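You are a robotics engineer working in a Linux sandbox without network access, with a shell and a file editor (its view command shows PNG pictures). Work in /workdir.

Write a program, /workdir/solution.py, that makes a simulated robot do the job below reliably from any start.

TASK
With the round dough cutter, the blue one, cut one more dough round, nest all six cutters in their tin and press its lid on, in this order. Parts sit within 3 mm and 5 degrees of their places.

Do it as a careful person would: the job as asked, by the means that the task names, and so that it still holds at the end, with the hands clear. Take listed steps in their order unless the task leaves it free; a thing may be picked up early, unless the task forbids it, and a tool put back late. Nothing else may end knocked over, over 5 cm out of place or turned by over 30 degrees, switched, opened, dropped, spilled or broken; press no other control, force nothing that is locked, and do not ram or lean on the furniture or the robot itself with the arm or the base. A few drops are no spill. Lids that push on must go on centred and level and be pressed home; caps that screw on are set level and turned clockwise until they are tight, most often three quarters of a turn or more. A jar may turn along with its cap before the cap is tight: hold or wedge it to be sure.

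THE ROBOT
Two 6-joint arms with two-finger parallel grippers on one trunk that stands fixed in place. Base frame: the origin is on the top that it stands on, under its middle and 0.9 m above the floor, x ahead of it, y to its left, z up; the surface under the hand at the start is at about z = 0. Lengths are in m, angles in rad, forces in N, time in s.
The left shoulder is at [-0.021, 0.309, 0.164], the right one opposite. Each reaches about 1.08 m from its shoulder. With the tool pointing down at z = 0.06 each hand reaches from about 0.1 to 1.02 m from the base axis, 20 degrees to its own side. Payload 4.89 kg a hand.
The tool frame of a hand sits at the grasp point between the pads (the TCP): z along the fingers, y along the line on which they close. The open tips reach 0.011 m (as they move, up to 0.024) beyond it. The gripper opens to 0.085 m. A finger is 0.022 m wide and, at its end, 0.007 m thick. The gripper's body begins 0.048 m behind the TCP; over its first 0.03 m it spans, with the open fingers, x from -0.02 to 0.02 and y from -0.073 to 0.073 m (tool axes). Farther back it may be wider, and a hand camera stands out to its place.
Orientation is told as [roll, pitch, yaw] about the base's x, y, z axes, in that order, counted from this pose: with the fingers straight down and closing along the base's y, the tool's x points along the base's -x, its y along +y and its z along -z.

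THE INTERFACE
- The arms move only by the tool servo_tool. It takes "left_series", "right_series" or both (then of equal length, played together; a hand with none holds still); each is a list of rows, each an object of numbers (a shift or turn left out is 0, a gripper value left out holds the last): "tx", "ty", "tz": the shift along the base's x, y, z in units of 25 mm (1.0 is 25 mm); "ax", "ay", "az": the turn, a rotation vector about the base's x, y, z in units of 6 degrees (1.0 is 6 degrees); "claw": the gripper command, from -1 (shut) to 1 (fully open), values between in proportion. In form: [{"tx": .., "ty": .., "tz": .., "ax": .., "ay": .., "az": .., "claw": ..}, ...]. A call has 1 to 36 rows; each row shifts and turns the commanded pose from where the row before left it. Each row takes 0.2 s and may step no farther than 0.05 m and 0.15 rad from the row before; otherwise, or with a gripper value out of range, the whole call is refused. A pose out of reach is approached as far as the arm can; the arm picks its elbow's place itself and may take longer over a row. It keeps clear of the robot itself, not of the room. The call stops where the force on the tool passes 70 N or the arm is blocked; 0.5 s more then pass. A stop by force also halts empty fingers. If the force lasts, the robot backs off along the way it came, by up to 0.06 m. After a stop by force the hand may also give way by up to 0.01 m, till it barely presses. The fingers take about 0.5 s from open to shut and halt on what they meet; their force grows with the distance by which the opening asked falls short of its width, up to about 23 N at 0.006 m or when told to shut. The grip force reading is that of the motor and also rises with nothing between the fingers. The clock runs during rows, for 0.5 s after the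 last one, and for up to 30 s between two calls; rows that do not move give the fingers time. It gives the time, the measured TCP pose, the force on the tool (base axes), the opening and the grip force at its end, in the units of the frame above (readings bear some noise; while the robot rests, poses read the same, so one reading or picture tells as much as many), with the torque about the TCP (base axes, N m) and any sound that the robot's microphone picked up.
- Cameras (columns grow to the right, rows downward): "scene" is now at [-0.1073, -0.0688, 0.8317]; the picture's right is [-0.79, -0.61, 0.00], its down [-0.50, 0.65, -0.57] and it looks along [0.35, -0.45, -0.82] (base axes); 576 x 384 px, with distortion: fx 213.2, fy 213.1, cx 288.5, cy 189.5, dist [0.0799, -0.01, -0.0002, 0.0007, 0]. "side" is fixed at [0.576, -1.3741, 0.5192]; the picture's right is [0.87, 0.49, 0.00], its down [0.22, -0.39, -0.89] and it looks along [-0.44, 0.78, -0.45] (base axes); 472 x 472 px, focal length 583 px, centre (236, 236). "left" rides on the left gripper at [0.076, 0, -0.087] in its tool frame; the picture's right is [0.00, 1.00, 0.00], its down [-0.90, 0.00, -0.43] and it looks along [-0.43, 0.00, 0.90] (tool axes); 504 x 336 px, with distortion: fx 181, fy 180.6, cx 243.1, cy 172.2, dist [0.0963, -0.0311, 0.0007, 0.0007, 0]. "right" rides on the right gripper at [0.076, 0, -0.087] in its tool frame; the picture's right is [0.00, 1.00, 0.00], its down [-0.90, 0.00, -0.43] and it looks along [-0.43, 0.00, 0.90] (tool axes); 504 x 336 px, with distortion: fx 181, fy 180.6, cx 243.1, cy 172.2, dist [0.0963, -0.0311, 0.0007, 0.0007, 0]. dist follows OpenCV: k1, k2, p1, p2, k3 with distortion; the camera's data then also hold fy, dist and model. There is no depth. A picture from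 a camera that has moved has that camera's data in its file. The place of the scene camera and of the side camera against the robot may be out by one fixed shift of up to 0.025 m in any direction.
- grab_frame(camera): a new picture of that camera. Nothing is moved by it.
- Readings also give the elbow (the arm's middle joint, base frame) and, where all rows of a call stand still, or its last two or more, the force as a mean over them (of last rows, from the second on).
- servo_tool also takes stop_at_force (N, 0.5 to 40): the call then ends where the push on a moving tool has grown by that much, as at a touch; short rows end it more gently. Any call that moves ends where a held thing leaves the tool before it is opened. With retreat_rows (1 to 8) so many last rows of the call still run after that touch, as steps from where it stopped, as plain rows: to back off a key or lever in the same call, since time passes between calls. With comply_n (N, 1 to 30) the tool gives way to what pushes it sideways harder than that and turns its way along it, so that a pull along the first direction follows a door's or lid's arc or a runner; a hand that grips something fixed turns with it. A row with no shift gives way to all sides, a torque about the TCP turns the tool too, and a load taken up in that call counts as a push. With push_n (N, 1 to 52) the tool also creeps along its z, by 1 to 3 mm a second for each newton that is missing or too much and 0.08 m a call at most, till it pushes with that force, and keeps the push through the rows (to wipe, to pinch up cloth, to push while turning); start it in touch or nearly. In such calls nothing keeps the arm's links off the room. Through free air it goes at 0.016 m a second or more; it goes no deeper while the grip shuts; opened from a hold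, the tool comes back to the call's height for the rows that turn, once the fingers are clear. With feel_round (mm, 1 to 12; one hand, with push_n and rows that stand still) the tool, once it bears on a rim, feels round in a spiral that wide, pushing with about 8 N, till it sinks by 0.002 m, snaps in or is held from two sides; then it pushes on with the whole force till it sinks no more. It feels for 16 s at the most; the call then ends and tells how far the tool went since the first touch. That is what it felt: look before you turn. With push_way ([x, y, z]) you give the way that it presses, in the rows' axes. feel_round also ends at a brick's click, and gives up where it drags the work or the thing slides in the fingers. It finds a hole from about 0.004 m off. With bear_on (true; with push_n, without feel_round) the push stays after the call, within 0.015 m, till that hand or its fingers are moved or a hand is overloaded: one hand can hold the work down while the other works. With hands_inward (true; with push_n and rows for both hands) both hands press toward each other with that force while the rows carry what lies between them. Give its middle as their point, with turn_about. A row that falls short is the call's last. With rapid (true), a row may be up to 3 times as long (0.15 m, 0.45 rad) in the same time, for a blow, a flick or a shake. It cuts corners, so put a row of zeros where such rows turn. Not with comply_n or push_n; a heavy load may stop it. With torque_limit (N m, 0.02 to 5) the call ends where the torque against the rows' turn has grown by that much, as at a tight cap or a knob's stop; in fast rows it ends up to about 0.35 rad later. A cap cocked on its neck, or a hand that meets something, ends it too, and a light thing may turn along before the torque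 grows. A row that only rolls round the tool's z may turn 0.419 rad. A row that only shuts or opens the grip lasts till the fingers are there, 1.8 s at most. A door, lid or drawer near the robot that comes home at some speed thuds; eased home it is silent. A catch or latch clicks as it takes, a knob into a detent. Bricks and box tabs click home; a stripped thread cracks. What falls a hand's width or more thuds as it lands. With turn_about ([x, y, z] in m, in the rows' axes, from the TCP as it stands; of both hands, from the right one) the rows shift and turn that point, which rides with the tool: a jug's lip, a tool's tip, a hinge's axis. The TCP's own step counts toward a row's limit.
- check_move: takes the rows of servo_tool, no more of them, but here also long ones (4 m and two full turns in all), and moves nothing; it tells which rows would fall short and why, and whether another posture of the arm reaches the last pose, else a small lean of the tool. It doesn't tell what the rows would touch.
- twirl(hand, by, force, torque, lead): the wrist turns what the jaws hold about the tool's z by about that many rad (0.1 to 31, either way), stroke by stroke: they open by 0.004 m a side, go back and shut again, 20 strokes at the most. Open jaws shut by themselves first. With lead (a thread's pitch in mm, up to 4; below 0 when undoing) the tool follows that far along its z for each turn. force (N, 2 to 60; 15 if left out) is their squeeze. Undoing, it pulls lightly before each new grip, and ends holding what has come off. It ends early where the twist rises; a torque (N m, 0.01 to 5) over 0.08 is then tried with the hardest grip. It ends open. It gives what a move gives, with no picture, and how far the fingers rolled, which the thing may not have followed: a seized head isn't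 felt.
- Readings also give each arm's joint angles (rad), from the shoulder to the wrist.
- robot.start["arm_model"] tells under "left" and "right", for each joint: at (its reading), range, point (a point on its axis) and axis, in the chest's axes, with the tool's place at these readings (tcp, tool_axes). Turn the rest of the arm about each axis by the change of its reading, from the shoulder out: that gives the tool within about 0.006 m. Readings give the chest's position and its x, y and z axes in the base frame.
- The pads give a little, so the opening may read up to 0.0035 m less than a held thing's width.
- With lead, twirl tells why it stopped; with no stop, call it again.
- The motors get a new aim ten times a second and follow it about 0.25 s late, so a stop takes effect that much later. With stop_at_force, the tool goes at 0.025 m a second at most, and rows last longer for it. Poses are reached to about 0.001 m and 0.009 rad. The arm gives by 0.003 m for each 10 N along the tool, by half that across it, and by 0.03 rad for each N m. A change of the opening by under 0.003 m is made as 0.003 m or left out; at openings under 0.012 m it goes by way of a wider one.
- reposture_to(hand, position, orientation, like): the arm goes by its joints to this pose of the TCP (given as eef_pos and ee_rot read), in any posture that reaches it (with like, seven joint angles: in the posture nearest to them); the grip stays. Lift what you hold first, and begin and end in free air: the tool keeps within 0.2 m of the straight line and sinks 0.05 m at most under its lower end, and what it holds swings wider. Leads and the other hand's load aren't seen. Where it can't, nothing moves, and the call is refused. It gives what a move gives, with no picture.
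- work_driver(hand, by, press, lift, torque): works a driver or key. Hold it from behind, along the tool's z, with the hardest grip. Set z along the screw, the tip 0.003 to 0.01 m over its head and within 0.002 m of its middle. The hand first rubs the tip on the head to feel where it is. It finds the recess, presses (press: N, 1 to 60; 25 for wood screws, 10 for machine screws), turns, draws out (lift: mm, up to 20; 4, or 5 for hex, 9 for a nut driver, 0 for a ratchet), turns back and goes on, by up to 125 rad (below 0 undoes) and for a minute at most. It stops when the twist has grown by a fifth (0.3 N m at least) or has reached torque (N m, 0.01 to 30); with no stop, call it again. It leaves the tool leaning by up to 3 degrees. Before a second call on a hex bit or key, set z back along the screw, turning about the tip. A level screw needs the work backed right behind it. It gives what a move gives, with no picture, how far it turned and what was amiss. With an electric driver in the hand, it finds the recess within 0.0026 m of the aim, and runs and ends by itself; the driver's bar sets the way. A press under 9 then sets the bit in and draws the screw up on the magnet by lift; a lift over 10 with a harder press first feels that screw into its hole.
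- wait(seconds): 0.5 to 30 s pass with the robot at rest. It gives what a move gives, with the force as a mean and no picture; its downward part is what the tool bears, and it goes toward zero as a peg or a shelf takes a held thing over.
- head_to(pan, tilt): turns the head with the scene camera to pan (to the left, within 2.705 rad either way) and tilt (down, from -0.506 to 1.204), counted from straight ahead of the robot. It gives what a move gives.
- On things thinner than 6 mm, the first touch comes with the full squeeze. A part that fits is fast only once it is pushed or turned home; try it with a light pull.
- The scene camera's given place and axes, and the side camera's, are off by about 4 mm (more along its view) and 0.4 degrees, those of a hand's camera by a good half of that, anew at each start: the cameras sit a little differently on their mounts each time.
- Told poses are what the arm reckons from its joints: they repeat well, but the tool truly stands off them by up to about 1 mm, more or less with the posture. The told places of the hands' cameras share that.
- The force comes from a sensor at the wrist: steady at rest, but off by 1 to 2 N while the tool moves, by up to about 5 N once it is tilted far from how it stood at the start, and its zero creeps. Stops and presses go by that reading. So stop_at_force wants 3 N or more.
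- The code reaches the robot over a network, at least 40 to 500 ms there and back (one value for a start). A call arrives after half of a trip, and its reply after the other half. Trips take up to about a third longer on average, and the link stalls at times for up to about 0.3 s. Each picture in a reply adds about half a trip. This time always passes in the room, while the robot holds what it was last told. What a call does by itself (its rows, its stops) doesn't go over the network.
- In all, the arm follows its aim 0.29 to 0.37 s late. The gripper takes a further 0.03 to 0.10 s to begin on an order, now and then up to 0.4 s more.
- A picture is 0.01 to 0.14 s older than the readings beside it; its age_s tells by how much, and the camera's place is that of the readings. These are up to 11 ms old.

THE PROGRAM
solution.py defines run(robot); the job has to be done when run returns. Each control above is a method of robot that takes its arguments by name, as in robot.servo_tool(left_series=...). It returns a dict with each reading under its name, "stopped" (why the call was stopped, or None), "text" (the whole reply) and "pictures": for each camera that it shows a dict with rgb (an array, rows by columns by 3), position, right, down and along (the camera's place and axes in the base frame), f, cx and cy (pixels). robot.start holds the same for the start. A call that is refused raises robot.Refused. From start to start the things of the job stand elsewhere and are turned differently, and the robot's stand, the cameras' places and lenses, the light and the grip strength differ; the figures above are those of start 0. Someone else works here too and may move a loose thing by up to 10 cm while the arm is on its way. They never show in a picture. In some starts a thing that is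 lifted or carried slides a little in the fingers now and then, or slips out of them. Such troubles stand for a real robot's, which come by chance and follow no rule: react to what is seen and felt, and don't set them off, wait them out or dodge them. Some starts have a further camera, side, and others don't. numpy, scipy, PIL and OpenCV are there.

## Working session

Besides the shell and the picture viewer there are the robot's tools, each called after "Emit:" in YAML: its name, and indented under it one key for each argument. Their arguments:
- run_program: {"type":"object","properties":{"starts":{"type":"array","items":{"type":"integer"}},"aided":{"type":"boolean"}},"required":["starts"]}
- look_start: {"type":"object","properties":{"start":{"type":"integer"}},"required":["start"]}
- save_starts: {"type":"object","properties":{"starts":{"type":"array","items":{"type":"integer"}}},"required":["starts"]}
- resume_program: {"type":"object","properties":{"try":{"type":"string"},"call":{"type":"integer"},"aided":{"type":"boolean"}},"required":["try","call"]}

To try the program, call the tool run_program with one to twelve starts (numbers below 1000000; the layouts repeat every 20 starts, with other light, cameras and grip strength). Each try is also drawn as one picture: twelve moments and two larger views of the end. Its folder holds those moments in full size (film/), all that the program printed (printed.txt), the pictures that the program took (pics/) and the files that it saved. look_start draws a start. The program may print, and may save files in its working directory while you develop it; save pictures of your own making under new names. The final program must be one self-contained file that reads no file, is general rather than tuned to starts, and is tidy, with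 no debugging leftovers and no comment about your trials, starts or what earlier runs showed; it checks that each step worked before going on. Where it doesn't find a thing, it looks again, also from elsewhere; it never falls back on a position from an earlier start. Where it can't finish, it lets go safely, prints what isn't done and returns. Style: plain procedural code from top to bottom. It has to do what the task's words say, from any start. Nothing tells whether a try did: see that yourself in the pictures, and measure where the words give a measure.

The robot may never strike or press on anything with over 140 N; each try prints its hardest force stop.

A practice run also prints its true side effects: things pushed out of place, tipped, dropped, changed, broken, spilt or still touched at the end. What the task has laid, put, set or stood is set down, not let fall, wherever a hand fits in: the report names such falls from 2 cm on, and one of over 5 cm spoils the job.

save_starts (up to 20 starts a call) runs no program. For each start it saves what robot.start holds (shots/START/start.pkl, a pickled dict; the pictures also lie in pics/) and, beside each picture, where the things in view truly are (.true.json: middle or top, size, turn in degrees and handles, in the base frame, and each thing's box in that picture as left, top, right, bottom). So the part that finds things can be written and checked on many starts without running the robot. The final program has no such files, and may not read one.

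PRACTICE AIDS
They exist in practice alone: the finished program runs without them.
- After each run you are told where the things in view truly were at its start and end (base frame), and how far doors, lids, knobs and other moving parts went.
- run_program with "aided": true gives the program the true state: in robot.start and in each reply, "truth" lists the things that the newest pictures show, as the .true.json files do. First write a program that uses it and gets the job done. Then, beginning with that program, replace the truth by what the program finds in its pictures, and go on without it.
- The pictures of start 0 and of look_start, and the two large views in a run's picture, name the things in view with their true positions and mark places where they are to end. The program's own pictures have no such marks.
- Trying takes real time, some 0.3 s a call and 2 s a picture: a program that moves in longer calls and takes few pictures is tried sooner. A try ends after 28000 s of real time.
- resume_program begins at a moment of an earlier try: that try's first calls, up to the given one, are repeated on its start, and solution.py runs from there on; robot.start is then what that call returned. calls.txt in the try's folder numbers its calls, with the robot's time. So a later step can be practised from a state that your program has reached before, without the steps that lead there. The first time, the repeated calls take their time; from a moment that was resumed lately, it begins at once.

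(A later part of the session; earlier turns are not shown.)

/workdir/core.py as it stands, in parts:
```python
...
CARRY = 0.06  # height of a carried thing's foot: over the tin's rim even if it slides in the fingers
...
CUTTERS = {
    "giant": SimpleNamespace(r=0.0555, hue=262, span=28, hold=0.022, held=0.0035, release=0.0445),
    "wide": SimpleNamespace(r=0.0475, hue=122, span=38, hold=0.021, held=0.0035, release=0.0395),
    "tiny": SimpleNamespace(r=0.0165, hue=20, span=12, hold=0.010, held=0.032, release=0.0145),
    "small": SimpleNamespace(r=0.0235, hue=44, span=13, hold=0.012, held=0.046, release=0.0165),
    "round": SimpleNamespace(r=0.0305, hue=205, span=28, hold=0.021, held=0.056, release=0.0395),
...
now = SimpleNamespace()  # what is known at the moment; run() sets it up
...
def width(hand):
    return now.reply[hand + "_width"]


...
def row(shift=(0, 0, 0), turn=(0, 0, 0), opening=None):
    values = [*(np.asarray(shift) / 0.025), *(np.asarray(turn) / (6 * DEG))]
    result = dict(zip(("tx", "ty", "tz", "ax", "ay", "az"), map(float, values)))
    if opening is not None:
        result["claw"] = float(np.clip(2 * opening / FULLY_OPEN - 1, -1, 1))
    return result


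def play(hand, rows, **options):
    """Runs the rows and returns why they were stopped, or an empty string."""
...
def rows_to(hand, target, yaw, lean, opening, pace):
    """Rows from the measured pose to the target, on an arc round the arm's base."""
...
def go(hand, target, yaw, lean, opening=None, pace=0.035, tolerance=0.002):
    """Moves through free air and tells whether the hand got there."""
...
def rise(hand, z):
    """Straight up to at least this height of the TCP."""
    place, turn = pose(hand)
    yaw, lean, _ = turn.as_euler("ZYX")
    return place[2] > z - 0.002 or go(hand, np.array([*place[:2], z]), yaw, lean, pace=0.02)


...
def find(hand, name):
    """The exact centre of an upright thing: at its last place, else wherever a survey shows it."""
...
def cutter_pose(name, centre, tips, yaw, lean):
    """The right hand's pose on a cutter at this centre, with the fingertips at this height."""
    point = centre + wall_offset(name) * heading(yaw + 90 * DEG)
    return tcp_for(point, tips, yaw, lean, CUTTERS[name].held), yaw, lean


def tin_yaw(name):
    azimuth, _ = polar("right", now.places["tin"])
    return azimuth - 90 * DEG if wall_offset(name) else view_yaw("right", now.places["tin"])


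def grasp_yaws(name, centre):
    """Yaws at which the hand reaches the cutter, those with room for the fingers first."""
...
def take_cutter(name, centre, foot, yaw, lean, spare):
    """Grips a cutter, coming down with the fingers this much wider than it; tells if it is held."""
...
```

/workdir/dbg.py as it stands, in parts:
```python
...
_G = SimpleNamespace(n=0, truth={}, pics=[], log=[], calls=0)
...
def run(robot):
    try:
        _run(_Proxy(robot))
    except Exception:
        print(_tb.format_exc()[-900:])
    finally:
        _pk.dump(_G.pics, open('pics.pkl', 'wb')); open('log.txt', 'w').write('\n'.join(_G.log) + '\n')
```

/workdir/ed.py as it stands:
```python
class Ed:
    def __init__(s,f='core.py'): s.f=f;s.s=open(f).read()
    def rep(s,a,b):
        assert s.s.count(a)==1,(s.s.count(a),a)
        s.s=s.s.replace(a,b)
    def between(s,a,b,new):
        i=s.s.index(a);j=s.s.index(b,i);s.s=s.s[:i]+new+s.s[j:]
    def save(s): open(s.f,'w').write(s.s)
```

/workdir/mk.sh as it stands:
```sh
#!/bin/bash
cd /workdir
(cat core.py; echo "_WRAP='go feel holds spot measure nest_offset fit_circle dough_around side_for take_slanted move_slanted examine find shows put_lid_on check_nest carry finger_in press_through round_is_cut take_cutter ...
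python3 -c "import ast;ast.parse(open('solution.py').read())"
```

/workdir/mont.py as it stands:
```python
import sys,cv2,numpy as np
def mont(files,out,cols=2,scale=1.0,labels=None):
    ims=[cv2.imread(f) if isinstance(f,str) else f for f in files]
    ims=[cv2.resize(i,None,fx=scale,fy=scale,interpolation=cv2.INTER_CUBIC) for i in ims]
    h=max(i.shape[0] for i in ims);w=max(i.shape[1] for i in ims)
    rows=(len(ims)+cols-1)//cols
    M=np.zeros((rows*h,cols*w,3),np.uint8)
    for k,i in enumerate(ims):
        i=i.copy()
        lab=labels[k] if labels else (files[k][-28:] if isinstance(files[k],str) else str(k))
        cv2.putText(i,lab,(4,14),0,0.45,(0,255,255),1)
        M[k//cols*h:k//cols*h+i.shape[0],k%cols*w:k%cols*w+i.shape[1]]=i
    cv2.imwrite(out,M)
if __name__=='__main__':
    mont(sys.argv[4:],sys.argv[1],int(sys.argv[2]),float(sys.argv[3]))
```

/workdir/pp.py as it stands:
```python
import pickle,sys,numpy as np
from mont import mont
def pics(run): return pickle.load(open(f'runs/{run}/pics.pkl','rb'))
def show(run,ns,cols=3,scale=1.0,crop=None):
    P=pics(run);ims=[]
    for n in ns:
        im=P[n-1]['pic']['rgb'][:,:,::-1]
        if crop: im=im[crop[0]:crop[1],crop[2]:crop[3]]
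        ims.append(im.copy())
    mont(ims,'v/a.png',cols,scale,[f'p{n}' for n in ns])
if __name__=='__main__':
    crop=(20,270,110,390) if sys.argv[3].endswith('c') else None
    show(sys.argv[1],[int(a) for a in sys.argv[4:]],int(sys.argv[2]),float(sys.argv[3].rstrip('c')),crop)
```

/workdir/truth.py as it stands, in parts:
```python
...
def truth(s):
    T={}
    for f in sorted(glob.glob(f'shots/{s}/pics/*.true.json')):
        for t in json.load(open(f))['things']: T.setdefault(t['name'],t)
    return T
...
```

Emit:
run_program:
  starts: [103,112,113,114,115,116,117,118,119,25]
  aided: true

```text
start 103: the program ran to its end; ended at 120 s after 60 calls; force stops 0; side effects: ct giant is still touched; picture: runs/023_start103/film.png
truly, at the start (base frame, m): round dough cutter middle [0.302, -0.232, 0.025], turned -83.0 degrees; dough sheet middle [0.389, -0.266, 0.004]; cutter tin middle [0.191, -0.674, 0.022], turned -88.0 degrees; giant dough cutter middle [0.018, -0.818, 0.017], turned -157.0 degrees; wide dough cutter middle [0.162, -0.815, 0.017], turned -90.0 degrees; large dough cutter middle [0.272, -0.88, 0.017], turned -21.0 degrees; small dough cutter middle [0.306, -0.767, 0.017], turned -170.0 degrees; tiny dough cutter middle [0.327, -0.686, 0.017], turned -166.0 degrees; cutter tin lid middle [0.039, -1.018, 0.019], turned 4.0 degrees; serving plate middle [0.45, -0.83, 0.01], turned -90.0 degrees; mug middle [0.51, -0.985, 0.048], turned -150.0 degrees; rolling pin middle [0.43, 0.19, 0.028], turned 2.0 degrees; silicone baking mat middle [0.45, -0.25, 0.0], its own corners [[0.199, 0.1, 0.0], [0.199, -0.6, 0.0], [0.702, -0.6, 0.0], [0.702, 0.1, 0.0]], 99% lying open; kitchen scale middle [0.32, -1.07, 0.009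], turned -90.0 degrees; measuring jug middle [0.64, -0.815, 0.073], turned -120.0 degrees; kettle lid middle [0.715, -1.017, 0.215], turned to -0.0 degrees (shut 0.0, open 82.0)
truly, at the end (base frame, m): round dough cutter middle [0.328, -0.5, 0.018], turned -112.0 degrees; dough sheet middle [0.389, -0.265, 0.005]; cutter tin middle [0.191, -0.674, 0.022], turned -88.0 degrees; giant dough cutter middle [0.191, -0.674, 0.078], turned -123.0 degrees; wide dough cutter middle [0.162, -0.815, 0.017], turned -90.0 degrees; large dough cutter middle [0.272, -0.88, 0.017], turned -21.0 degrees; small dough cutter middle [0.306, -0.767, 0.017], turned -170.0 degrees; tiny dough cutter middle [0.327, -0.686, 0.017], turned -166.0 degrees; cutter tin lid middle [0.039, -1.018, 0.019], turned 4.0 degrees; serving plate middle [0.45, -0.83, 0.01], turned -90.0 degrees; rolling pin middle [0.43, 0.19, 0.028], turned 2.0 degrees; dough round middle [0.284, -0.364, 0.005]; kitchen scale middle [0.32, -1.07, 0.009], turned -90.0 degrees; dough scrap middle [0.253, -0.345, 0.004]; mug middle [0.51, -0.985, 0.048], turned -150.0 degrees; kitchen scale tare button middle [0.234, -1.125, 0.019], slid to -0.0 (shut 0.0, open 0.002)
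truly, parts that move: kettle lid turns from 0 (shut) to 82 (open) degrees: -0 at the start, -0 to -0 on the way, -0 at the end; kitchen scale tare button slides from 0 (shut) to 2 (open) mm: -0 at the start, -0 to -0 on the way, -0 at the end; pan cupboard door turns from 0 (shut) to 108 (open) degrees: 0 at the start, 0 to 0 on the way, 0 at the end
solution.py", line 771, in get_into_tin
    placed = put_in_tin(name, centre, attempt)
  File "solution.py", line 915, in g
    r = f(*a, **k)
  File "solution.py", line 714, in put_in_tin
    if carry(cutter.held, lifted, over):
       ~~~~~^^^^^^^^^^^^^^^^^^^^^^^^^^^
  File "solution.py", line 926, in g
    _log(name, *[_fmt(x) for x in a if not isinstance(x, (dict, SimpleNamespace)) and np.ndim(x) < 2], '->', _fmt(r), extra)
                                                                                      ~~~~~~~^^^
    return asarray(a).ndim
           ~~~~~~~^^^
ValueError: setting an array element with a sequence. The requested array has an inhomogeneous shape after 1 dimensions. The detected shape was (3,) + inhomogeneous part.

start 112: the program ran to its end; ended at 116 s after 56 calls; force stops 0; side effects: ct giant is still touched; picture: runs/023_start112/film.png
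truly, at the start (base frame, m): round dough cutter middle [0.302, -0.182, 0.025], turned -83.0 degrees; dough sheet middle [0.389, -0.216, 0.004]; cutter tin middle [0.184, -0.627, 0.022], turned -87.0 degrees; giant dough cutter middle [0.024, -0.712, 0.017], turned 156.0 degrees; wide dough cutter middle [0.173, -0.764, 0.017], turned -91.0 degrees; large dough cutter middle [0.171, -0.874, 0.017], turned -178.0 degrees; small dough cutter middle [0.312, -0.652, 0.017], turned -92.0 degrees; tiny dough cutter middle [0.279, -0.811, 0.017], turned 171.0 degrees; cutter tin lid middle [0.008, -0.928, 0.019], turned 30.0 degrees; mug middle [0.51, -0.935, 0.048], turned -150.0 degrees; kitchen scale middle [0.32, -1.02, 0.009], turned -90.0 degrees; serving plate middle [0.45, -0.78, 0.01], turned -90.0 degrees; kitchen scale tare button middle [0.234, -1.075, 0.019], slid to -0.0 (shut 0.0, open 0.002); silicone baking mat middle [0.45, -0.2, 0.0], its own corners [[0.199, 0.15, 0.0], [0.199, -0.55, 0.0], [0.702, -0.55, 0.0], [0.702, 0.15, 0.0]], 99% lying open; sponge middle [0.515, -1.07, 0.016]; kettle switch middle [0.606, -0.982, 0.038], turned to -0.0 degrees (shut 0.0, open 14.0)
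truly, at the end (base frame, m): round dough cutter middle [0.331, -0.496, 0.018], turned -104.0 degrees; dough sheet middle [0.388, -0.216, 0.005]; cutter tin middle [0.184, -0.627, 0.022], turned -87.0 degrees; giant dough cutter middle [0.184, -0.627, 0.07], turned -171.0 degrees; wide dough cutter middle [0.173, -0.764, 0.017], turned -91.0 degrees; large dough cutter middle [0.171, -0.874, 0.017], turned -178.0 degrees; small dough cutter middle [0.312, -0.652, 0.017], turned -92.0 degrees; tiny dough cutter middle [0.279, -0.811, 0.017], turned 171.0 degrees; cutter tin lid middle [0.008, -0.928, 0.019], turned 30.0 degrees; serving plate middle [0.45, -0.78, 0.01], turned -90.0 degrees; rolling pin middle [0.43, 0.24, 0.028], turned 2.0 degrees; dough round middle [0.283, -0.314, 0.005]; kitchen scale middle [0.32, -1.02, 0.009], turned -90.0 degrees; dough scrap middle [0.252, -0.295, 0.004]; mug middle [0.51, -0.935, 0.048], turned -150.0 degrees; kitchen scale tare button middle [0.234, -1.075, 0.019], slid to -0.0 (shut 0.0, open 0.002)
truly, parts that move: kitchen scale tare button slides from 0 (shut) to 2 (open) mm: -0 at the start, -0 to -0 on the way, -0 at the end; kettle switch turns from 0 (shut) to 14 (open) degrees: -0 at the start, -0 to -0 on the way, -0 at the end
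solution.py", line 771, in get_into_tin
    placed = put_in_tin(name, centre, attempt)
  File "solution.py", line 915, in g
    r = f(*a, **k)
  File "solution.py", line 714, in put_in_tin
    if carry(cutter.held, lifted, over):
       ~~~~~^^^^^^^^^^^^^^^^^^^^^^^^^^^
  File "solution.py", line 926, in g
    _log(name, *[_fmt(x) for x in a if not isinstance(x, (dict, SimpleNamespace)) and np.ndim(x) < 2], '->', _fmt(r), extra)
                                                                                      ~~~~~~~^^^
    return asarray(a).ndim
           ~~~~~~~^^^
ValueError: setting an array element with a sequence. The requested array has an inhomogeneous shape after 1 dimensions. The detected shape was (3,) + inhomogeneous part.

start 113: the program ran to its end; ended at 118 s after 61 calls; force stops 0; side effects: ct giant is still touched; picture: runs/023_start113/film.png
truly, at the start (base frame, m): round dough cutter middle [0.302, -0.132, 0.025], turned -83.0 degrees; dough sheet middle [0.389, -0.166, 0.004]; cutter tin middle [0.19, -0.589, 0.022], turned -92.0 degrees; giant dough cutter middle [0.016, -0.633, 0.017], turned 125.0 degrees; wide dough cutter middle [0.162, -0.715, 0.017], turned -90.0 degrees; large dough cutter middle [0.277, -0.749, 0.017], turned -20.0 degrees; small dough cutter middle [0.353, -0.586, 0.017], turned 76.0 degrees; tiny dough cutter middle [0.163, -0.858, 0.017], turned -52.0 degrees; cutter tin lid middle [0.008, -0.914, 0.019], turned 177.0 degrees; kitchen scale middle [0.32, -0.97, 0.009], turned -90.0 degrees; mug middle [0.51, -0.885, 0.048], turned -150.0 degrees; kitchen scale tare button middle [0.234, -1.025, 0.019], slid to -0.0 (shut 0.0, open 0.002); silicone baking mat middle [0.45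, -0.15, 0.0], its own corners [[0.199, 0.2, 0.0], [0.199, -0.5, 0.0], [0.702, -0.5, 0.0], [0.702, 0.2, 0.0]], 99% lying open; sponge middle [0.515, -1.02, 0.016]; kettle lid middle [0.715, -0.917, 0.215], turned to -0.0 degrees (shut 0.0, open 82.0); serving plate middle [0.45, -0.73, 0.01], turned -90.0 degrees
truly, at the end (base frame, m): round dough cutter middle [0.335, -0.451, 0.018], turned -103.0 degrees; dough sheet middle [0.389, -0.166, 0.005]; cutter tin middle [0.19, -0.589, 0.022], turned -92.0 degrees; giant dough cutter middle [0.189, -0.589, 0.076], turned 174.0 degrees; wide dough cutter middle [0.162, -0.715, 0.017], turned -90.0 degrees; large dough cutter middle [0.277, -0.749, 0.017], turned -20.0 degrees; small dough cutter middle [0.353, -0.586, 0.017], turned 76.0 degrees; tiny dough cutter middle [0.163, -0.858, 0.017], turned -52.0 degrees; cutter tin lid middle [0.008, -0.914, 0.019], turned 177.0 degrees; serving plate middle [0.45, -0.73, 0.01], turned -90.0 degrees; rolling pin middle [0.43, 0.29, 0.028], turned 2.0 degrees; kitchen scale middle [0.32, -0.97, 0.009], turned -90.0 degrees; dough round middle [0.284, -0.264, 0.005]; silicone baking mat middle [0.45, -0.15, 0.0], its own corners [[0.198, 0.2, 0.0], [0.198, -0.5, 0.0], [0.702, -0.5, 0.0], [0.701, 0.2, 0.0]], 99% lying open; mug middle [0.51, -0.885, 0.048], turned -150.0 degrees; dough scrap middle [0.253, -0.245, 0.004]
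truly, parts that move: kitchen scale tare button slides from 0 (shut) to 2 (open) mm: -0 at the start, -0 to -0 on the way, -0 at the end; kettle lid turns from 0 (shut) to 82 (open) degrees: -0 at the start, -0 to -0 on the way, -0 at the end
solution.py", line 771, in get_into_tin
    placed = put_in_tin(name, centre, attempt)
  File "solution.py", line 915, in g
    r = f(*a, **k)
  File "solution.py", line 714, in put_in_tin
    if carry(cutter.held, lifted, over):
       ~~~~~^^^^^^^^^^^^^^^^^^^^^^^^^^^
  File "solution.py", line 926, in g
    _log(name, *[_fmt(x) for x in a if not isinstance(x, (dict, SimpleNamespace)) and np.ndim(x) < 2], '->', _fmt(r), extra)
                                                                                      ~~~~~~~^^^
    return asarray(a).ndim
           ~~~~~~~^^^
ValueError: setting an array element with a sequence. The requested array has an inhomogeneous shape after 1 dimensions. The detected shape was (3,) + inhomogeneous part.

start 114: the program ran to its end; ended at 105 s after 59 calls; force stops 0; side effects: ct giant is still touched; picture: runs/023_start114/film.png
truly, at the start (base frame, m): round dough cutter middle [0.302, -0.282, 0.025], turned -83.0 degrees; dough sheet middle [0.389, -0.316, 0.004]; cutter tin middle [0.188, -0.725, 0.022], turned -90.0 degrees; giant dough cutter middle [0.029, -0.716, 0.017], turned -117.0 degrees; wide dough cutter middle [0.162, -0.865, 0.017], turned -90.0 degrees; large dough cutter middle [0.289, -0.908, 0.017], turned -9.0 degrees; small dough cutter middle [0.294, -0.813, 0.017], turned -58.0 degrees; tiny dough cutter middle [0.3, -0.695, 0.017], turned -66.0 degrees; cutter tin lid middle [0.05, -1.031, 0.019], turned -80.0 degrees; rolling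 pin middle [0.43, 0.14, 0.028], turned 2.0 degrees; serving plate middle [0.45, -0.88, 0.01], turned -90.0 degrees; mug middle [0.51, -1.035, 0.048], turned -150.0 degrees; silicone baking mat middle [0.45, -0.3, 0.0], its own corners [[0.199, 0.05, 0.0], [0.198, -0.65, 0.0], [0.701, -0.65, 0.0], [0.702, 0.05, 0.0]], 99% lying open; kitchen scale middle [0.32, -1.12, 0.009], turned -90.0 degrees; measuring jug middle [0.64, -0.865, 0.073], turned -120.0 degrees; oil dish middle [0.79, -0.01, 0.023], turned -90.0 degrees
truly, at the end (base frame, m): round dough cutter middle [0.328, -0.516, 0.018], turned -113.0 degrees; dough sheet middle [0.389, -0.316, 0.005]; cutter tin middle [0.188, -0.725, 0.022], turned -90.0 degrees; giant dough cutter middle [0.188, -0.725, 0.077], turned -89.0 degrees; wide dough cutter middle [0.162, -0.865, 0.017], turned -90.0 degrees; large dough cutter middle [0.289, -0.908, 0.017], turned -9.0 degrees; small dough cutter middle [0.294, -0.813, 0.017], turned -58.0 degrees; tiny dough cutter middle [0.3, -0.695, 0.017], turned -66.0 degrees; cutter tin lid middle [0.05, -1.031, 0.019], turned -80.0 degrees; serving plate middle [0.45, -0.88, 0.01], turned -90.0 degrees; rolling pin middle [0.43, 0.14, 0.028], turned 2.0 degrees; kitchen scale middle [0.32, -1.12, 0.009], turned -90.0 degrees; dough round middle [0.284, -0.414, 0.005]; dough scrap middle [0.253, -0.395, 0.004]; artificial mandarin plant middle [0.568, -0.568, 0.119], turned -40.0 degrees; dough round middle [0.274, -0.354, 0.006]
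truly, parts that move: kitchen scale tare button slides from 0 (shut) to 2 (open) mm: -0 at the start, -0 to -0 on the way, -0 at the end
solution.py", line 771, in get_into_tin
    placed = put_in_tin(name, centre, attempt)
  File "solution.py", line 915, in g
    r = f(*a, **k)
  File "solution.py", line 714, in put_in_tin
    if carry(cutter.held, lifted, over):
       ~~~~~^^^^^^^^^^^^^^^^^^^^^^^^^^^
  File "solution.py", line 926, in g
    _log(name, *[_fmt(x) for x in a if not isinstance(x, (dict, SimpleNamespace)) and np.ndim(x) < 2], '->', _fmt(r), extra)
                                                                                      ~~~~~~~^^^
    return asarray(a).ndim
           ~~~~~~~^^^
ValueError: setting an array element with a sequence. The requested array has an inhomogeneous shape after 1 dimensions. The detected shape was (3,) + inhomogeneous part.

start 115: the program ran to its end; ended at 147 s after 84 calls; force stops 0; side effects: ct giant is still touched; picture: runs/023_start115/film.png
truly, at the start (base frame, m): round dough cutter middle [0.281, -0.374, 0.018], turned -163.0 degrees; dough sheet middle [0.389, -0.166, 0.004]; cutter tin middle [0.192, -0.582, 0.022], turned -87.0 degrees; giant dough cutter middle [0.005, -0.654, 0.017], turned -160.0 degrees; wide dough cutter middle [0.167, -0.718, 0.017], turned -97.0 degrees; large dough cutter middle [0.289, -0.777, 0.017], turned 88.0 degrees; small dough cutter middle [0.306, -0.595, 0.017], turned -5.0 degrees; tiny dough cutter middle [0.366, -0.578, 0.017], turned -169.0 degrees; cutter tin lid middle [0.045, -0.893, 0.019], turned 133.0 degrees; kitchen scale tare button middle [0.234, -1.025, 0.019], slid to -0.0 (shut 0.0, open 0.002); kitchen scale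 middle [0.32, -0.97, 0.009], turned -90.0 degrees; silicone baking mat middle [0.45, -0.15, 0.0], its own corners [[0.199, 0.2, 0.0], [0.199, -0.5, 0.0], [0.702, -0.5, 0.0], [0.702, 0.2, 0.0]], 99% lying open; mug middle [0.51, -0.885, 0.048], turned -150.0 degrees; oil dish middle [0.79, 0.14, 0.023], turned -90.0 degrees; artificial mandarin plant middle [0.569, -0.417, 0.119], turned -40.0 degrees; serving plate middle [0.45, -0.73, 0.01], turned -90.0 degrees
truly, at the end (base frame, m): round dough cutter middle [0.329, -0.445, 0.018], turned 164.0 degrees; dough sheet middle [0.389, -0.165, 0.005]; cutter tin middle [0.192, -0.582, 0.022], turned -87.0 degrees; giant dough cutter middle [0.191, -0.581, 0.077], turned -107.0 degrees; wide dough cutter middle [0.167, -0.718, 0.017], turned -97.0 degrees; large dough cutter middle [0.289, -0.777, 0.017], turned 88.0 degrees; small dough cutter middle [0.306, -0.595, 0.017], turned -5.0 degrees; tiny dough cutter middle [0.366, -0.578, 0.017], turned -169.0 degrees; cutter tin lid middle [0.045, -0.893, 0.019], turned 133.0 degrees; serving plate middle [0.45, -0.73, 0.01], turned -90.0 degrees; rolling pin middle [0.43, 0.29, 0.028], turned 2.0 degrees; kitchen scale middle [0.32, -0.97, 0.009], turned -90.0 degrees; dough round middle [0.284, -0.264, 0.005]; silicone baking mat middle [0.45, -0.15, 0.0], its own corners [[0.198, 0.2, 0.0], [0.198, -0.5, 0.0], [0.701, -0.5, 0.0], [0.702, 0.2, 0.0]], 99% lying open; dough scrap middle [0.252, -0.245, 0.004]; mug middle [0.51, -0.885, 0.048], turned -150.0 degrees
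truly, parts that move: kitchen scale tare button slides from 0 (shut) to 2 (open) mm: -0 at the start, -0 to -0 on the way, -0 at the end
solution.py", line 771, in get_into_tin
    placed = put_in_tin(name, centre, attempt)
  File "solution.py", line 915, in g
    r = f(*a, **k)
  File "solution.py", line 714, in put_in_tin
    if carry(cutter.held, lifted, over):
       ~~~~~^^^^^^^^^^^^^^^^^^^^^^^^^^^
  File "solution.py", line 926, in g
    _log(name, *[_fmt(x) for x in a if not isinstance(x, (dict, SimpleNamespace)) and np.ndim(x) < 2], '->', _fmt(r), extra)
                                                                                      ~~~~~~~^^^
    return asarray(a).ndim
           ~~~~~~~^^^
ValueError: setting an array element with a sequence. The requested array has an inhomogeneous shape after 1 dimensions. The detected shape was (3,) + inhomogeneous part.

start 116: the program ran to its end; ended at 125 s after 56 calls; force stops 0; side effects: ct giant is still touched; picture: runs/023_start116/film.png
truly, at the start (base frame, m): round dough cutter middle [0.306, -0.23, 0.025], turned -87.0 degrees; dough sheet middle [0.389, -0.266, 0.004]; cutter tin middle [0.188, -0.675, 0.022], turned -90.0 degrees; giant dough cutter middle [0.021, -0.757, 0.017], turned 53.0 degrees; wide dough cutter middle [0.162, -0.815, 0.017], turned -90.0 degrees; large dough cutter middle [0.28, -0.898, 0.017], turned 176.0 degrees; small dough cutter middle [0.278, -0.745, 0.017], turned -80.0 degrees; tiny dough cutter middle [0.291, -0.649, 0.017], turned 127.0 degrees; cutter tin lid middle [0.091, -0.983, 0.019], turned -65.0 degrees; serving plate middle [0.45, -0.83, 0.01], turned -90.0 degrees; mug middle [0.51, -0.985, 0.048], turned -150.0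 degrees; kitchen scale middle [0.32, -1.07, 0.009], turned -90.0 degrees; rolling pin middle [0.43, 0.19, 0.028], turned 2.0 degrees; kitchen scale tare button middle [0.234, -1.125, 0.019], slid to -0.0 (shut 0.0, open 0.002); silicone baking mat middle [0.45, -0.25, 0.0], its own corners [[0.199, 0.1, 0.0], [0.198, -0.6, 0.0], [0.701, -0.6, 0.0], [0.702, 0.1, 0.0]], 99% lying open; measuring jug middle [0.64, -0.815, 0.073], turned -120.0 degrees
truly, at the end (base frame, m): round dough cutter middle [0.327, -0.503, 0.018], turned -119.0 degrees; dough sheet middle [0.389, -0.265, 0.005]; cutter tin middle [0.188, -0.675, 0.022], turned -90.0 degrees; giant dough cutter middle [0.189, -0.675, 0.077], turned 85.0 degrees; wide dough cutter middle [0.162, -0.815, 0.017], turned -90.0 degrees; large dough cutter middle [0.28, -0.898, 0.017], turned 176.0 degrees; small dough cutter middle [0.278, -0.745, 0.017], turned -80.0 degrees; tiny dough cutter middle [0.291, -0.649, 0.017], turned 127.0 degrees; cutter tin lid middle [0.091, -0.983, 0.019], turned -65.0 degrees; serving plate middle [0.45, -0.83, 0.01], turned -90.0 degrees; rolling pin middle [0.43, 0.19, 0.028], turned 2.0 degrees; kitchen scale middle [0.32, -1.07, 0.009], turned -90.0 degrees; dough round middle [0.284, -0.364, 0.005]; dough scrap middle [0.253, -0.345, 0.004]; mug middle [0.51, -0.985, 0.048], turned -150.0 degrees; artificial mandarin plant middle [0.568, -0.518, 0.119], turned -40.0 degrees
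truly, parts that move: kitchen scale tare button slides from 0 (shut) to 2 (open) mm: -0 at the start, -0 to -0 on the way, -0 at the end
solution.py", line 771, in get_into_tin
    placed = put_in_tin(name, centre, attempt)
  File "solution.py", line 915, in g
    r = f(*a, **k)
  File "solution.py", line 714, in put_in_tin
    if carry(cutter.held, lifted, over):
       ~~~~~^^^^^^^^^^^^^^^^^^^^^^^^^^^
  File "solution.py", line 926, in g
    _log(name, *[_fmt(x) for x in a if not isinstance(x, (dict, SimpleNamespace)) and np.ndim(x) < 2], '->', _fmt(r), extra)
                                                                                      ~~~~~~~^^^
    return asarray(a).ndim
           ~~~~~~~^^^
ValueError: setting an array element with a sequence. The requested array has an inhomogeneous shape after 1 dimensions. The detected shape was (3,) + inhomogeneous part.

start 117: the program ran to its end; ended at 102 s after 55 calls; force stops 0; side effects: ct giant is still touched; picture: runs/023_start117/film.png
truly, at the start (base frame, m): round dough cutter middle [0.302, -0.232, 0.025], turned -83.0 degrees; dough sheet middle [0.389, -0.266, 0.004]; cutter tin middle [0.184, -0.673, 0.022], turned -91.0 degrees; giant dough cutter middle [0.018, -0.776, 0.017], turned -68.0 degrees; wide dough cutter middle [0.175, -0.851, 0.017], turned -72.0 degrees; large dough cutter middle [0.289, -0.921, 0.017], turned 1.0 degrees; small dough cutter middle [0.294, -0.79, 0.017], turned -68.0 degrees; tiny dough cutter middle [0.308, -0.636, 0.017], turned 122.0 degrees; cutter tin lid middle [0.104, -1.014, 0.019], turned -174.0 degrees; serving plate middle [0.45, -0.83, 0.01], turned -90.0 degrees; mug middle [0.51, -0.985, 0.048], turned -150.0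 degrees; kitchen scale middle [0.32, -1.07, 0.009], turned -90.0 degrees; silicone baking mat middle [0.45, -0.25, 0.0], its own corners [[0.199, 0.1, 0.0], [0.199, -0.6, 0.0], [0.702, -0.6, 0.0], [0.702, 0.1, 0.0]], 99% lying open; rolling pin middle [0.43, 0.19, 0.028], turned 2.0 degrees; measuring jug middle [0.64, -0.815, 0.073], turned -120.0 degrees; dough round middle [0.274, -0.304, 0.006]
truly, at the end (base frame, m): round dough cutter middle [0.329, -0.499, 0.018], turned -114.0 degrees; dough sheet middle [0.389, -0.265, 0.005]; cutter tin middle [0.184, -0.673, 0.022], turned -91.0 degrees; giant dough cutter middle [0.183, -0.672, 0.077], turned -35.0 degrees; wide dough cutter middle [0.175, -0.851, 0.017], turned -72.0 degrees; large dough cutter middle [0.289, -0.921, 0.017], turned 1.0 degrees; small dough cutter middle [0.294, -0.79, 0.017], turned -68.0 degrees; tiny dough cutter middle [0.308, -0.636, 0.017], turned 122.0 degrees; cutter tin lid middle [0.104, -1.014, 0.019], turned -174.0 degrees; serving plate middle [0.45, -0.83, 0.01], turned -90.0 degrees; rolling pin middle [0.43, 0.19, 0.028], turned 2.0 degrees; dough round middle [0.284, -0.364, 0.005]; kitchen scale middle [0.32, -1.07, 0.009], turned -90.0 degrees; dough scrap middle [0.253, -0.345, 0.004]; mug middle [0.51, -0.985, 0.048], turned -150.0 degrees; kitchen scale tare button middle [0.234, -1.125, 0.019], slid to -0.0 (shut 0.0, open 0.002)
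truly, parts that move: kitchen scale tare button slides from 0 (shut) to 2 (open) mm: -0 at the start, -0 to -0 on the way, -0 at the end
solution.py", line 771, in get_into_tin
    placed = put_in_tin(name, centre, attempt)
  File "solution.py", line 915, in g
    r = f(*a, **k)
  File "solution.py", line 714, in put_in_tin
    if carry(cutter.held, lifted, over):
       ~~~~~^^^^^^^^^^^^^^^^^^^^^^^^^^^
  File "solution.py", line 926, in g
    _log(name, *[_fmt(x) for x in a if not isinstance(x, (dict, SimpleNamespace)) and np.ndim(x) < 2], '->', _fmt(r), extra)
                                                                                      ~~~~~~~^^^
    return asarray(a).ndim
           ~~~~~~~^^^
ValueError: setting an array element with a sequence. The requested array has an inhomogeneous shape after 1 dimensions. The detected shape was (3,) + inhomogeneous part.

start 118: the program ran to its end; ended at 140 s after 77 calls; force stops 0; side effects: ct giant is still touched; picture: runs/023_start118/film.png
truly, at the start (base frame, m): round dough cutter middle [0.216, -0.239, 0.018], turned 2.0 degrees; dough sheet middle [0.389, -0.266, 0.004]; cutter tin middle [0.188, -0.675, 0.022], turned -90.0 degrees; giant dough cutter middle [0.001, -0.66, 0.017], turned -75.0 degrees; wide dough cutter middle [0.162, -0.815, 0.017], turned -90.0 degrees; large dough cutter middle [0.275, -0.886, 0.017], turned -32.0 degrees; small dough cutter middle [0.256, -0.769, 0.017], turned -63.0 degrees; tiny dough cutter middle [0.337, -0.642, 0.017], turned 127.0 degrees; cutter tin lid middle [0.022, -0.93, 0.019], turned -102.0 degrees; serving plate middle [0.45, -0.83, 0.01], turned -90.0 degrees; mug middle [0.51, -0.985, 0.048], turned -150.0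 degrees; kitchen scale middle [0.32, -1.07, 0.009], turned -90.0 degrees; kitchen scale tare button middle [0.234, -1.125, 0.019], slid to -0.0 (shut 0.0, open 0.002); measuring jug middle [0.64, -0.815, 0.073], turned -120.0 degrees; kettle switch middle [0.606, -1.032, 0.038], turned to -0.0 degrees (shut 0.0, open 14.0); sponge middle [0.515, -1.12, 0.016]
truly, at the end (base frame, m): round dough cutter middle [0.328, -0.502, 0.018], turned -5.0 degrees; dough sheet middle [0.392, -0.265, 0.005]; cutter tin middle [0.188, -0.675, 0.022], turned -90.0 degrees; giant dough cutter middle [0.187, -0.676, 0.077], turned -34.0 degrees; wide dough cutter middle [0.162, -0.815, 0.017], turned -90.0 degrees; large dough cutter middle [0.275, -0.886, 0.017], turned -32.0 degrees; small dough cutter middle [0.256, -0.769, 0.017], turned -63.0 degrees; tiny dough cutter middle [0.337, -0.642, 0.017], turned 127.0 degrees; cutter tin lid middle [0.022, -0.93, 0.019], turned -102.0 degrees; serving plate middle [0.45, -0.83, 0.01], turned -90.0 degrees; rolling pin middle [0.43, 0.19, 0.028], turned 2.0 degrees; kitchen scale middle [0.32, -1.07, 0.009], turned -90.0 degrees; dough round middle [0.285, -0.363, 0.005]; dough scrap middle [0.254, -0.344, 0.004]; mug middle [0.51, -0.985, 0.048], turned -150.0 degrees; kitchen scale tare button middle [0.234, -1.125, 0.019], slid to -0.0 (shut 0.0, open 0.002)
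truly, parts that move: kitchen scale tare button slides from 0 (shut) to 2 (open) mm: -0 at the start, -0 to -0 on the way, -0 at the end; kettle switch turns from 0 (shut) to 14 (open) degrees: -0 at the start, -0 to -0 on the way, -0 at the end
solution.py", line 771, in get_into_tin
    placed = put_in_tin(name, centre, attempt)
  File "solution.py", line 915, in g
    r = f(*a, **k)
  File "solution.py", line 714, in put_in_tin
    if carry(cutter.held, lifted, over):
       ~~~~~^^^^^^^^^^^^^^^^^^^^^^^^^^^
  File "solution.py", line 926, in g
    _log(name, *[_fmt(x) for x in a if not isinstance(x, (dict, SimpleNamespace)) and np.ndim(x) < 2], '->', _fmt(r), extra)
                                                                                      ~~~~~~~^^^
    return asarray(a).ndim
           ~~~~~~~^^^
ValueError: setting an array element with a sequence. The requested array has an inhomogeneous shape after 1 dimensions. The detected shape was (3,) + inhomogeneous part.

start 119: the program ran to its end; ended at 118 s after 58 calls; force stops 0; side effects: ct giant is still touched; picture: runs/023_start119/film.png
truly, at the start (base frame, m): round dough cutter middle [0.302, -0.232, 0.025], turned -83.0 degrees; dough sheet middle [0.389, -0.266, 0.004]; cutter tin middle [0.188, -0.675, 0.022], turned -90.0 degrees; giant dough cutter middle [-0.017, -0.832, 0.017], turned -4.0 degrees; wide dough cutter middle [0.166, -0.813, 0.017], turned -92.0 degrees; large dough cutter middle [0.275, -0.91, 0.017], turned 178.0 degrees; small dough cutter middle [0.284, -0.739, 0.017], turned -59.0 degrees; tiny dough cutter middle [0.333, -0.637, 0.017], turned -141.0 degrees; cutter tin lid middle [0.108, -0.992, 0.019], turned -72.0 degrees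; serving plate middle [0.45, -0.83, 0.01], turned -90.0 degrees; mug middle [0.51, -0.985, 0.048], turned -150.0 degrees; kitchen scale middle [0.32, -1.07, 0.009], turned -90.0 degrees; silicone baking mat middle [0.45, -0.25, 0.0], its own corners [[0.199, 0.1, 0.0], [0.198, -0.6, 0.0], [0.701, -0.6, 0.0], [0.702, 0.1, 0.0]], 99% lying open; rolling pin middle [0.43, 0.19, 0.028], turned 2.0 degrees; kitchen scale tare button middle [0.234, -1.125, 0.019], slid to -0.0 (shut 0.0, open 0.002); measuring jug middle [0.64, -0.815, 0.073], turned -120.0 degrees
truly, at the end (base frame, m): round dough cutter middle [0.328, -0.5, 0.018], turned -119.0 degrees; dough sheet middle [0.388, -0.266, 0.005]; cutter tin middle [0.188, -0.675, 0.022], turned -90.0 degrees; giant dough cutter middle [0.189, -0.674, 0.077], turned 32.0 degrees; wide dough cutter middle [0.166, -0.813, 0.017], turned -92.0 degrees; large dough cutter middle [0.275, -0.91, 0.017], turned 178.0 degrees; small dough cutter middle [0.284, -0.739, 0.017], turned -59.0 degrees; tiny dough cutter middle [0.333, -0.637, 0.017], turned -141.0 degrees; cutter tin lid middle [0.108, -0.992, 0.019], turned -72.0 degrees; serving plate middle [0.45, -0.83, 0.01], turned -90.0 degrees; rolling pin middle [0.43, 0.19, 0.028], turned 2.0 degrees; dough round middle [0.284, -0.364, 0.005]; kitchen scale middle [0.32, -1.07, 0.009], turned -90.0 degrees; dough scrap middle [0.252, -0.345, 0.004]; mug middle [0.51, -0.985, 0.048], turned -150.0 degrees; kitchen scale tare button middle [0.234, -1.125, 0.019], slid to -0.0 (shut 0.0, open 0.002)
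truly, parts that move: kitchen scale tare button slides from 0 (shut) to 2 (open) mm: -0 at the start, -0 to -0 on the way, -0 at the end; pan cupboard door turns from 0 (shut) to 108 (open) degrees: 0 at the start, 0 to 0 on the way, 0 at the end
solution.py", line 771, in get_into_tin
    placed = put_in_tin(name, centre, attempt)
  File "solution.py", line 915, in g
    r = f(*a, **k)
  File "solution.py", line 714, in put_in_tin
    if carry(cutter.held, lifted, over):
       ~~~~~^^^^^^^^^^^^^^^^^^^^^^^^^^^
  File "solution.py", line 926, in g
    _log(name, *[_fmt(x) for x in a if not isinstance(x, (dict, SimpleNamespace)) and np.ndim(x) < 2], '->', _fmt(r), extra)
                                                                                      ~~~~~~~^^^
    return asarray(a).ndim
           ~~~~~~~^^^
ValueError: setting an array element with a sequence. The requested array has an inhomogeneous shape after 1 dimensions. The detected shape was (3,) + inhomogeneous part.

start 25: the program ran to its end; ended at 108 s after 57 calls; force stops 0; side effects: ct giant is still touched; picture: runs/023_start25/film.png
truly, at the start (base frame, m): round dough cutter middle [0.309, -0.228, 0.025], turned -88.0 degrees; dough sheet middle [0.389, -0.266, 0.004]; cutter tin middle [0.188, -0.675, 0.022], turned -90.0 degrees; giant dough cutter middle [0.023, -0.631, 0.017], turned 42.0 degrees; wide dough cutter middle [0.162, -0.815, 0.017], turned -90.0 degrees; large dough cutter middle [0.281, -0.879, 0.017], turned -28.0 degrees; small dough cutter middle [0.296, -0.767, 0.017], turned -60.0 degrees; tiny dough cutter middle [0.307, -0.691, 0.017], turned -80.0 degrees; cutter tin lid middle [0.079, -0.982, 0.019], turned 176.0 degrees; serving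 plate middle [0.45, -0.83, 0.01], turned -90.0 degrees; mug middle [0.51, -0.985, 0.048], turned -150.0 degrees; kitchen scale middle [0.32, -1.07, 0.009], turned -90.0 degrees; rolling pin middle [0.43, 0.19, 0.028], turned 2.0 degrees; silicone baking mat middle [0.45, -0.25, 0.0], its own corners [[0.199, 0.1, 0.0], [0.198, -0.6, 0.0], [0.701, -0.6, 0.0], [0.702, 0.1, 0.0]], 99% lying open; kitchen scale tare button middle [0.234, -1.125, 0.019], slid to -0.0 (shut 0.0, open 0.002); measuring jug middle [0.64, -0.815, 0.073], turned -120.0 degrees
truly, at the end (base frame, m): round dough cutter middle [0.329, -0.5, 0.018], turned -108.0 degrees; dough sheet middle [0.389, -0.266, 0.005]; cutter tin middle [0.188, -0.675, 0.022], turned -90.0 degrees; giant dough cutter middle [0.188, -0.674, 0.076], turned 78.0 degrees; wide dough cutter middle [0.162, -0.815, 0.017], turned -90.0 degrees; large dough cutter middle [0.281, -0.879, 0.017], turned -28.0 degrees; small dough cutter middle [0.296, -0.767, 0.017], turned -60.0 degrees; tiny dough cutter middle [0.307, -0.691, 0.017], turned -80.0 degrees; cutter tin lid middle [0.079, -0.982, 0.019], turned 176.0 degrees; serving plate middle [0.45, -0.83, 0.01], turned -90.0 degrees; rolling pin middle [0.43, 0.19, 0.028], turned 2.0 degrees; dough round middle [0.284, -0.364, 0.005]; kitchen scale middle [0.32, -1.07, 0.009], turned -90.0 degrees; dough scrap middle [0.253, -0.345, 0.004]; mug middle [0.51, -0.985, 0.048], turned -150.0 degrees; kitchen scale tare button middle [0.234, -1.125, 0.019], slid to -0.0 (shut 0.0, open 0.002)
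truly, parts that move: kitchen scale tare button slides from 0 (shut) to 2 (open) mm: -0 at the start, -0 to -0 on the way, -0 at the end
solution.py", line 771, in get_into_tin
    placed = put_in_tin(name, centre, attempt)
  File "solution.py", line 915, in g
    r = f(*a, **k)
  File "solution.py", line 714, in put_in_tin
    if carry(cutter.held, lifted, over):
       ~~~~~^^^^^^^^^^^^^^^^^^^^^^^^^^^
  File "solution.py", line 926, in g
    _log(name, *[_fmt(x) for x in a if not isinstance(x, (dict, SimpleNamespace)) and np.ndim(x) < 2], '->', _fmt(r), extra)
                                                                                      ~~~~~~~^^^
    return asarray(a).ndim
           ~~~~~~~^^^
ValueError: setting an array element with a sequence. The requested array has an inhomogeneous shape after 1 dimensions. The detected shape was (3,) + inhomogeneous part.
```

```bash
cd /workdir && python3 - <<'E'
from ed import Ed
e=Ed('dbg.py')
e.rep("if not isinstance(x, (dict, SimpleNamespace)) and np.ndim(x) < 2]","if not isinstance(x, (dict, SimpleNamespace, tuple)) and np.ndim(x) < 2]")
e.rep("print(_tb.format_exc()[-900:])","print(_tb.format_exc()[-400:])")
e.save()
E
grep -E " nest |calibrate" runs/022_start101/log.txt; python3 -c "
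from pp import *
print(pics('022_start101')[-1]['shift'])"
cat > setup_probe.py <<'E'
def _setup(robot, shift, nested, places):
    now.robot, now.reply, now.camera_shift = robot, robot.start, {'left': np.zeros(3), 'right': np.array(shift)}
    now.places, now.nested, now.landing_errors, now.doubts = {k: np.array(v) for k, v in places.items()}, list(nested), [], []
_P101=dict(tin=(0.183,-0.681),giant=(0.026,-0.779),wide=(0.162,-0.815),large=(0.277,-0.885),small=(0.298,-0.721),tiny=(0.348,-0.653),lid=(0.055,-0.974),round=(0.329,-0.5))
def _T(n):
    t=_G.truth.get({'tin':'cutter tin','lid':'cutter tin lid'}.get(n,n+' dough cutter'),{})
    return t.get('centre'),t.get('tilt',0)
def _drop(name,at,moving=True):
    """takes the cutter and opens the fingers on the way past `at`"""
    c=find('right',name)
    if c is None: return False
    yaw=grasp_yaws(name,c)[0]
    if not take_cutter(name,c,0,yaw,0,0.014): return False
    h=CARRY+CUTTERS[name].hold
    go('right',*cutter_pose(name,c,h,yaw,0))
    rows=rows_to('right',*cutter_pose(name,np.array(at),h,tin_yaw(name),0),None,0.03)
    if not moving: rows+=[row()]*3
    rows[-1]['claw']=row(opening=max(0.013,width('right')+0.006))['claw']
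    play('right',rows+[row()]*3)
    now.places[name]=np.array(at); rise('right',0.17)
    return True
E
```

```text
[93 c43 p8] calibrate_camera -> None 
[120 c63 p15] nest giant -> None 
[138 c78 p20] nest wide -> None 
[160 c93 p25] nest tiny -> None 
[186 c113 p30] nest small -> None 
[207 c128 p35] nest round -> None 
[227 c143 p40] nest large -> None 
[-0.00042904 -0.00153788 -0.00011459]
```

```bash
cd /workdir && ./mk.sh; grep -n "left the tool" runs/009_start0/printed.txt runs/013_start4/printed.txt runs/014_start25/printed.txt | cut -c1-220
```

```text
runs/009_start0/printed.txt:18:grip t 25.7 cmd [0.2131, -0.9221, 0.0414] p [0.2131, -0.9221, 0.0414] r [0.002, 0.002, -0.803] F [0.5, -0.6, 1.0] w 0.0397 g 0.0 stopped in row 3 (right hand): the held thing left the tool;
runs/009_start0/printed.txt:19:      >> stopped in row 3 (right hand): the held thing left the tool; the commanded pose is now the measured one
runs/009_start0/printed.txt:74: t 72.5 cmd [0.1614, -0.813, 0.0773] p [0.1614, -0.813, 0.0773] r [-0.006, 0.005, -0.798] F [-0.1, -1.1, 0.1] w 0.0557 g 0.1 stopped in row 2 (right hand): the held thing left the tool; the
runs/009_start0/printed.txt:76:      >> stopped in row 2 (right hand): the held thing left the tool; the commanded pose is now the measured one
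runs/013_start4/printed.txt:47: t 67.5 cmd [0.1853, -0.6724, 0.0958] p [0.1853, -0.6724, 0.0958] r [0.0, 0.0, -1.108] F [0.6, -0.1, 0.3] w 0.0 g 21.3 stopped in row 16 (right hand): the held thing left the tool; the comm
runs/013_start4/printed.txt:48:      >> stopped in row 16 (right hand): the held thing left the tool; the commanded pose is now the measured one
runs/014_start25/printed.txt:21: t 109.6 p [0.0805, -0.9799, 0.0902] r [0.0, 0.002, -1.532] F [0.9, 0.4, -0.5] w 0.0 stopped in row 1 (right hand): the held thing left the tool; the commanded pose is now the measured one
```

Emit:
run_program:
  starts: [25,112]
  aided: true

```text
start 25: the program ran to its end; ended at 238 s after 165 calls; force stops 0; side effects: none; picture: runs/024_start25/film.png
truly, at the start (base frame, m): round dough cutter middle [0.309, -0.228, 0.025], turned -88.0 degrees; dough sheet middle [0.389, -0.266, 0.004]; cutter tin middle [0.188, -0.675, 0.022], turned -90.0 degrees; giant dough cutter middle [0.023, -0.631, 0.017], turned 42.0 degrees; wide dough cutter middle [0.162, -0.815, 0.017], turned -90.0 degrees; large dough cutter middle [0.281, -0.879, 0.017], turned -28.0 degrees; small dough cutter middle [0.296, -0.767, 0.017], turned -60.0 degrees; tiny dough cutter middle [0.307, -0.691, 0.017], turned -80.0 degrees; cutter tin lid middle [0.079, -0.982, 0.019], turned 176.0 degrees; serving plate middle [0.45, -0.83, 0.01], turned -90.0 degrees; mug middle [0.51, -0.985, 0.048], turned -150.0 degrees; kitchen scale middle [0.32, -1.07, 0.009], turned -90.0 degrees; rolling pin middle [0.43, 0.19, 0.028], turned 2.0 degrees; silicone baking mat middle [0.45, -0.25, 0.0], its own corners [[0.199, 0.1, 0.0], [0.198, -0.6, 0.0], [0.701, -0.6, 0.0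], [0.702, 0.1, 0.0]], 99% lying open; kitchen scale tare button middle [0.234, -1.125, 0.019], slid to -0.0 (shut 0.0, open 0.002); measuring jug middle [0.64, -0.815, 0.073], turned -120.0 degrees
truly, at the end (base frame, m): round dough cutter middle [0.188, -0.675, 0.021], turned -155.0 degrees; dough sheet middle [0.389, -0.266, 0.005]; cutter tin middle [0.189, -0.675, 0.022], turned -90.0 degrees; giant dough cutter middle [0.189, -0.674, 0.021], turned 78.0 degrees; wide dough cutter middle [0.189, -0.674, 0.021], turned -79.0 degrees; large dough cutter middle [0.187, -0.675, 0.021], turned -26.0 degrees; small dough cutter middle [0.188, -0.675, 0.021], turned -69.0 degrees; tiny dough cutter middle [0.19, -0.675, 0.021], turned -96.0 degrees; cutter tin lid middle [0.189, -0.675, 0.053], turned -162.0 degrees; rolling pin middle [0.43, 0.19, 0.028], turned 2.0 degrees; serving plate middle [0.45, -0.83, 0.01], turned -90.0 degrees; dough round middle [0.284, -0.364, 0.005]; dough scrap middle [0.252, -0.345, 0.004]; dough round middle [0.273, -0.304, 0.006]; artificial mandarin plant middle [0.568, -0.518, 0.119], turned -40.0 degrees
truly, parts that move: kitchen scale tare button slides from 0 (shut) to 2 (open) mm: -0 at the start, -0 to -0 on the way, -0 at the end
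Done: a round is cut, the six cutters are nested and the lid is on.

start 112: the program ran to its end; ended at 355 s after 210 calls; force stops 0; side effects: none; picture: runs/024_start112/film.png
truly, at the start (base frame, m): round dough cutter middle [0.302, -0.182, 0.025], turned -83.0 degrees; dough sheet middle [0.389, -0.216, 0.004]; cutter tin middle [0.184, -0.627, 0.022], turned -87.0 degrees; giant dough cutter middle [0.024, -0.712, 0.017], turned 156.0 degrees; wide dough cutter middle [0.173, -0.764, 0.017], turned -91.0 degrees; large dough cutter middle [0.171, -0.874, 0.017], turned -178.0 degrees; small dough cutter middle [0.312, -0.652, 0.017], turned -92.0 degrees; tiny dough cutter middle [0.279, -0.811, 0.017], turned 171.0 degrees; cutter tin lid middle [0.008, -0.928, 0.019], turned 30.0 degrees; mug middle [0.51, -0.935, 0.048], turned -150.0 degrees; kitchen scale middle [0.32, -1.02, 0.009], turned -90.0 degrees; serving plate middle [0.45, -0.78, 0.01], turned -90.0 degrees; kitchen scale tare button middle [0.234, -1.075, 0.019], slid to -0.0 (shut 0.0, open 0.002); silicone baking mat middle [0.45, -0.2, 0.0], its own corners [[0.199, 0.15, 0.0], [0.199, -0.55, 0.0], [0.702, -0.55, 0.0], [0.702, 0.15, 0.0]], 99% lying open; sponge middle [0.515, -1.07, 0.016]; kettle switch middle [0.606, -0.982, 0.038], turned to -0.0 degrees (shut 0.0, open 14.0)
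truly, at the end (base frame, m): round dough cutter middle [0.184, -0.628, 0.021], turned -53.0 degrees; dough sheet middle [0.388, -0.216, 0.005]; cutter tin middle [0.185, -0.628, 0.022], turned -87.0 degrees; giant dough cutter middle [0.184, -0.628, 0.021], turned -167.0 degrees; wide dough cutter middle [0.185, -0.628, 0.021], turned -109.0 degrees; large dough cutter middle [0.184, -0.628, 0.021], turned -70.0 degrees; small dough cutter middle [0.185, -0.629, 0.021], turned -20.0 degrees; tiny dough cutter middle [0.186, -0.628, 0.021], turned -97.0 degrees; cutter tin lid middle [0.185, -0.628, 0.053], turned 156.0 degrees; rolling pin middle [0.43, 0.24, 0.028], turned 2.0 degrees; serving plate middle [0.45, -0.78, 0.01], turned -90.0 degrees; dough round middle [0.283, -0.314, 0.005]; dough scrap middle [0.252, -0.296, 0.004]; silicone baking mat middle [0.449, -0.2, 0.0], its own corners [[0.197, 0.149, 0.0], [0.198, -0.55, 0.0], [0.702, -0.55, 0.0], [0.7, 0.149, 0.0]], 99% lying open; dough round middle [0.272, -0.255, 0.006]; artificial mandarin plant middle [0.568, -0.467, 0.119], turned -40.0 degrees
truly, parts that move: kitchen scale tare button slides from 0 (shut) to 2 (open) mm: -0 at the start, -0 to -0 on the way, -0 at the end; kettle switch turns from 0 (shut) to 14 (open) degrees: -0 at the start, -0 to -0 on the way, -0 at the end; pan cupboard door turns from 0 (shut) to 108 (open) degrees: 0 at the start, 0 to 0 on the way, 0 at the end
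Done: a round is cut, the six cutters are nested and the lid is on.
```

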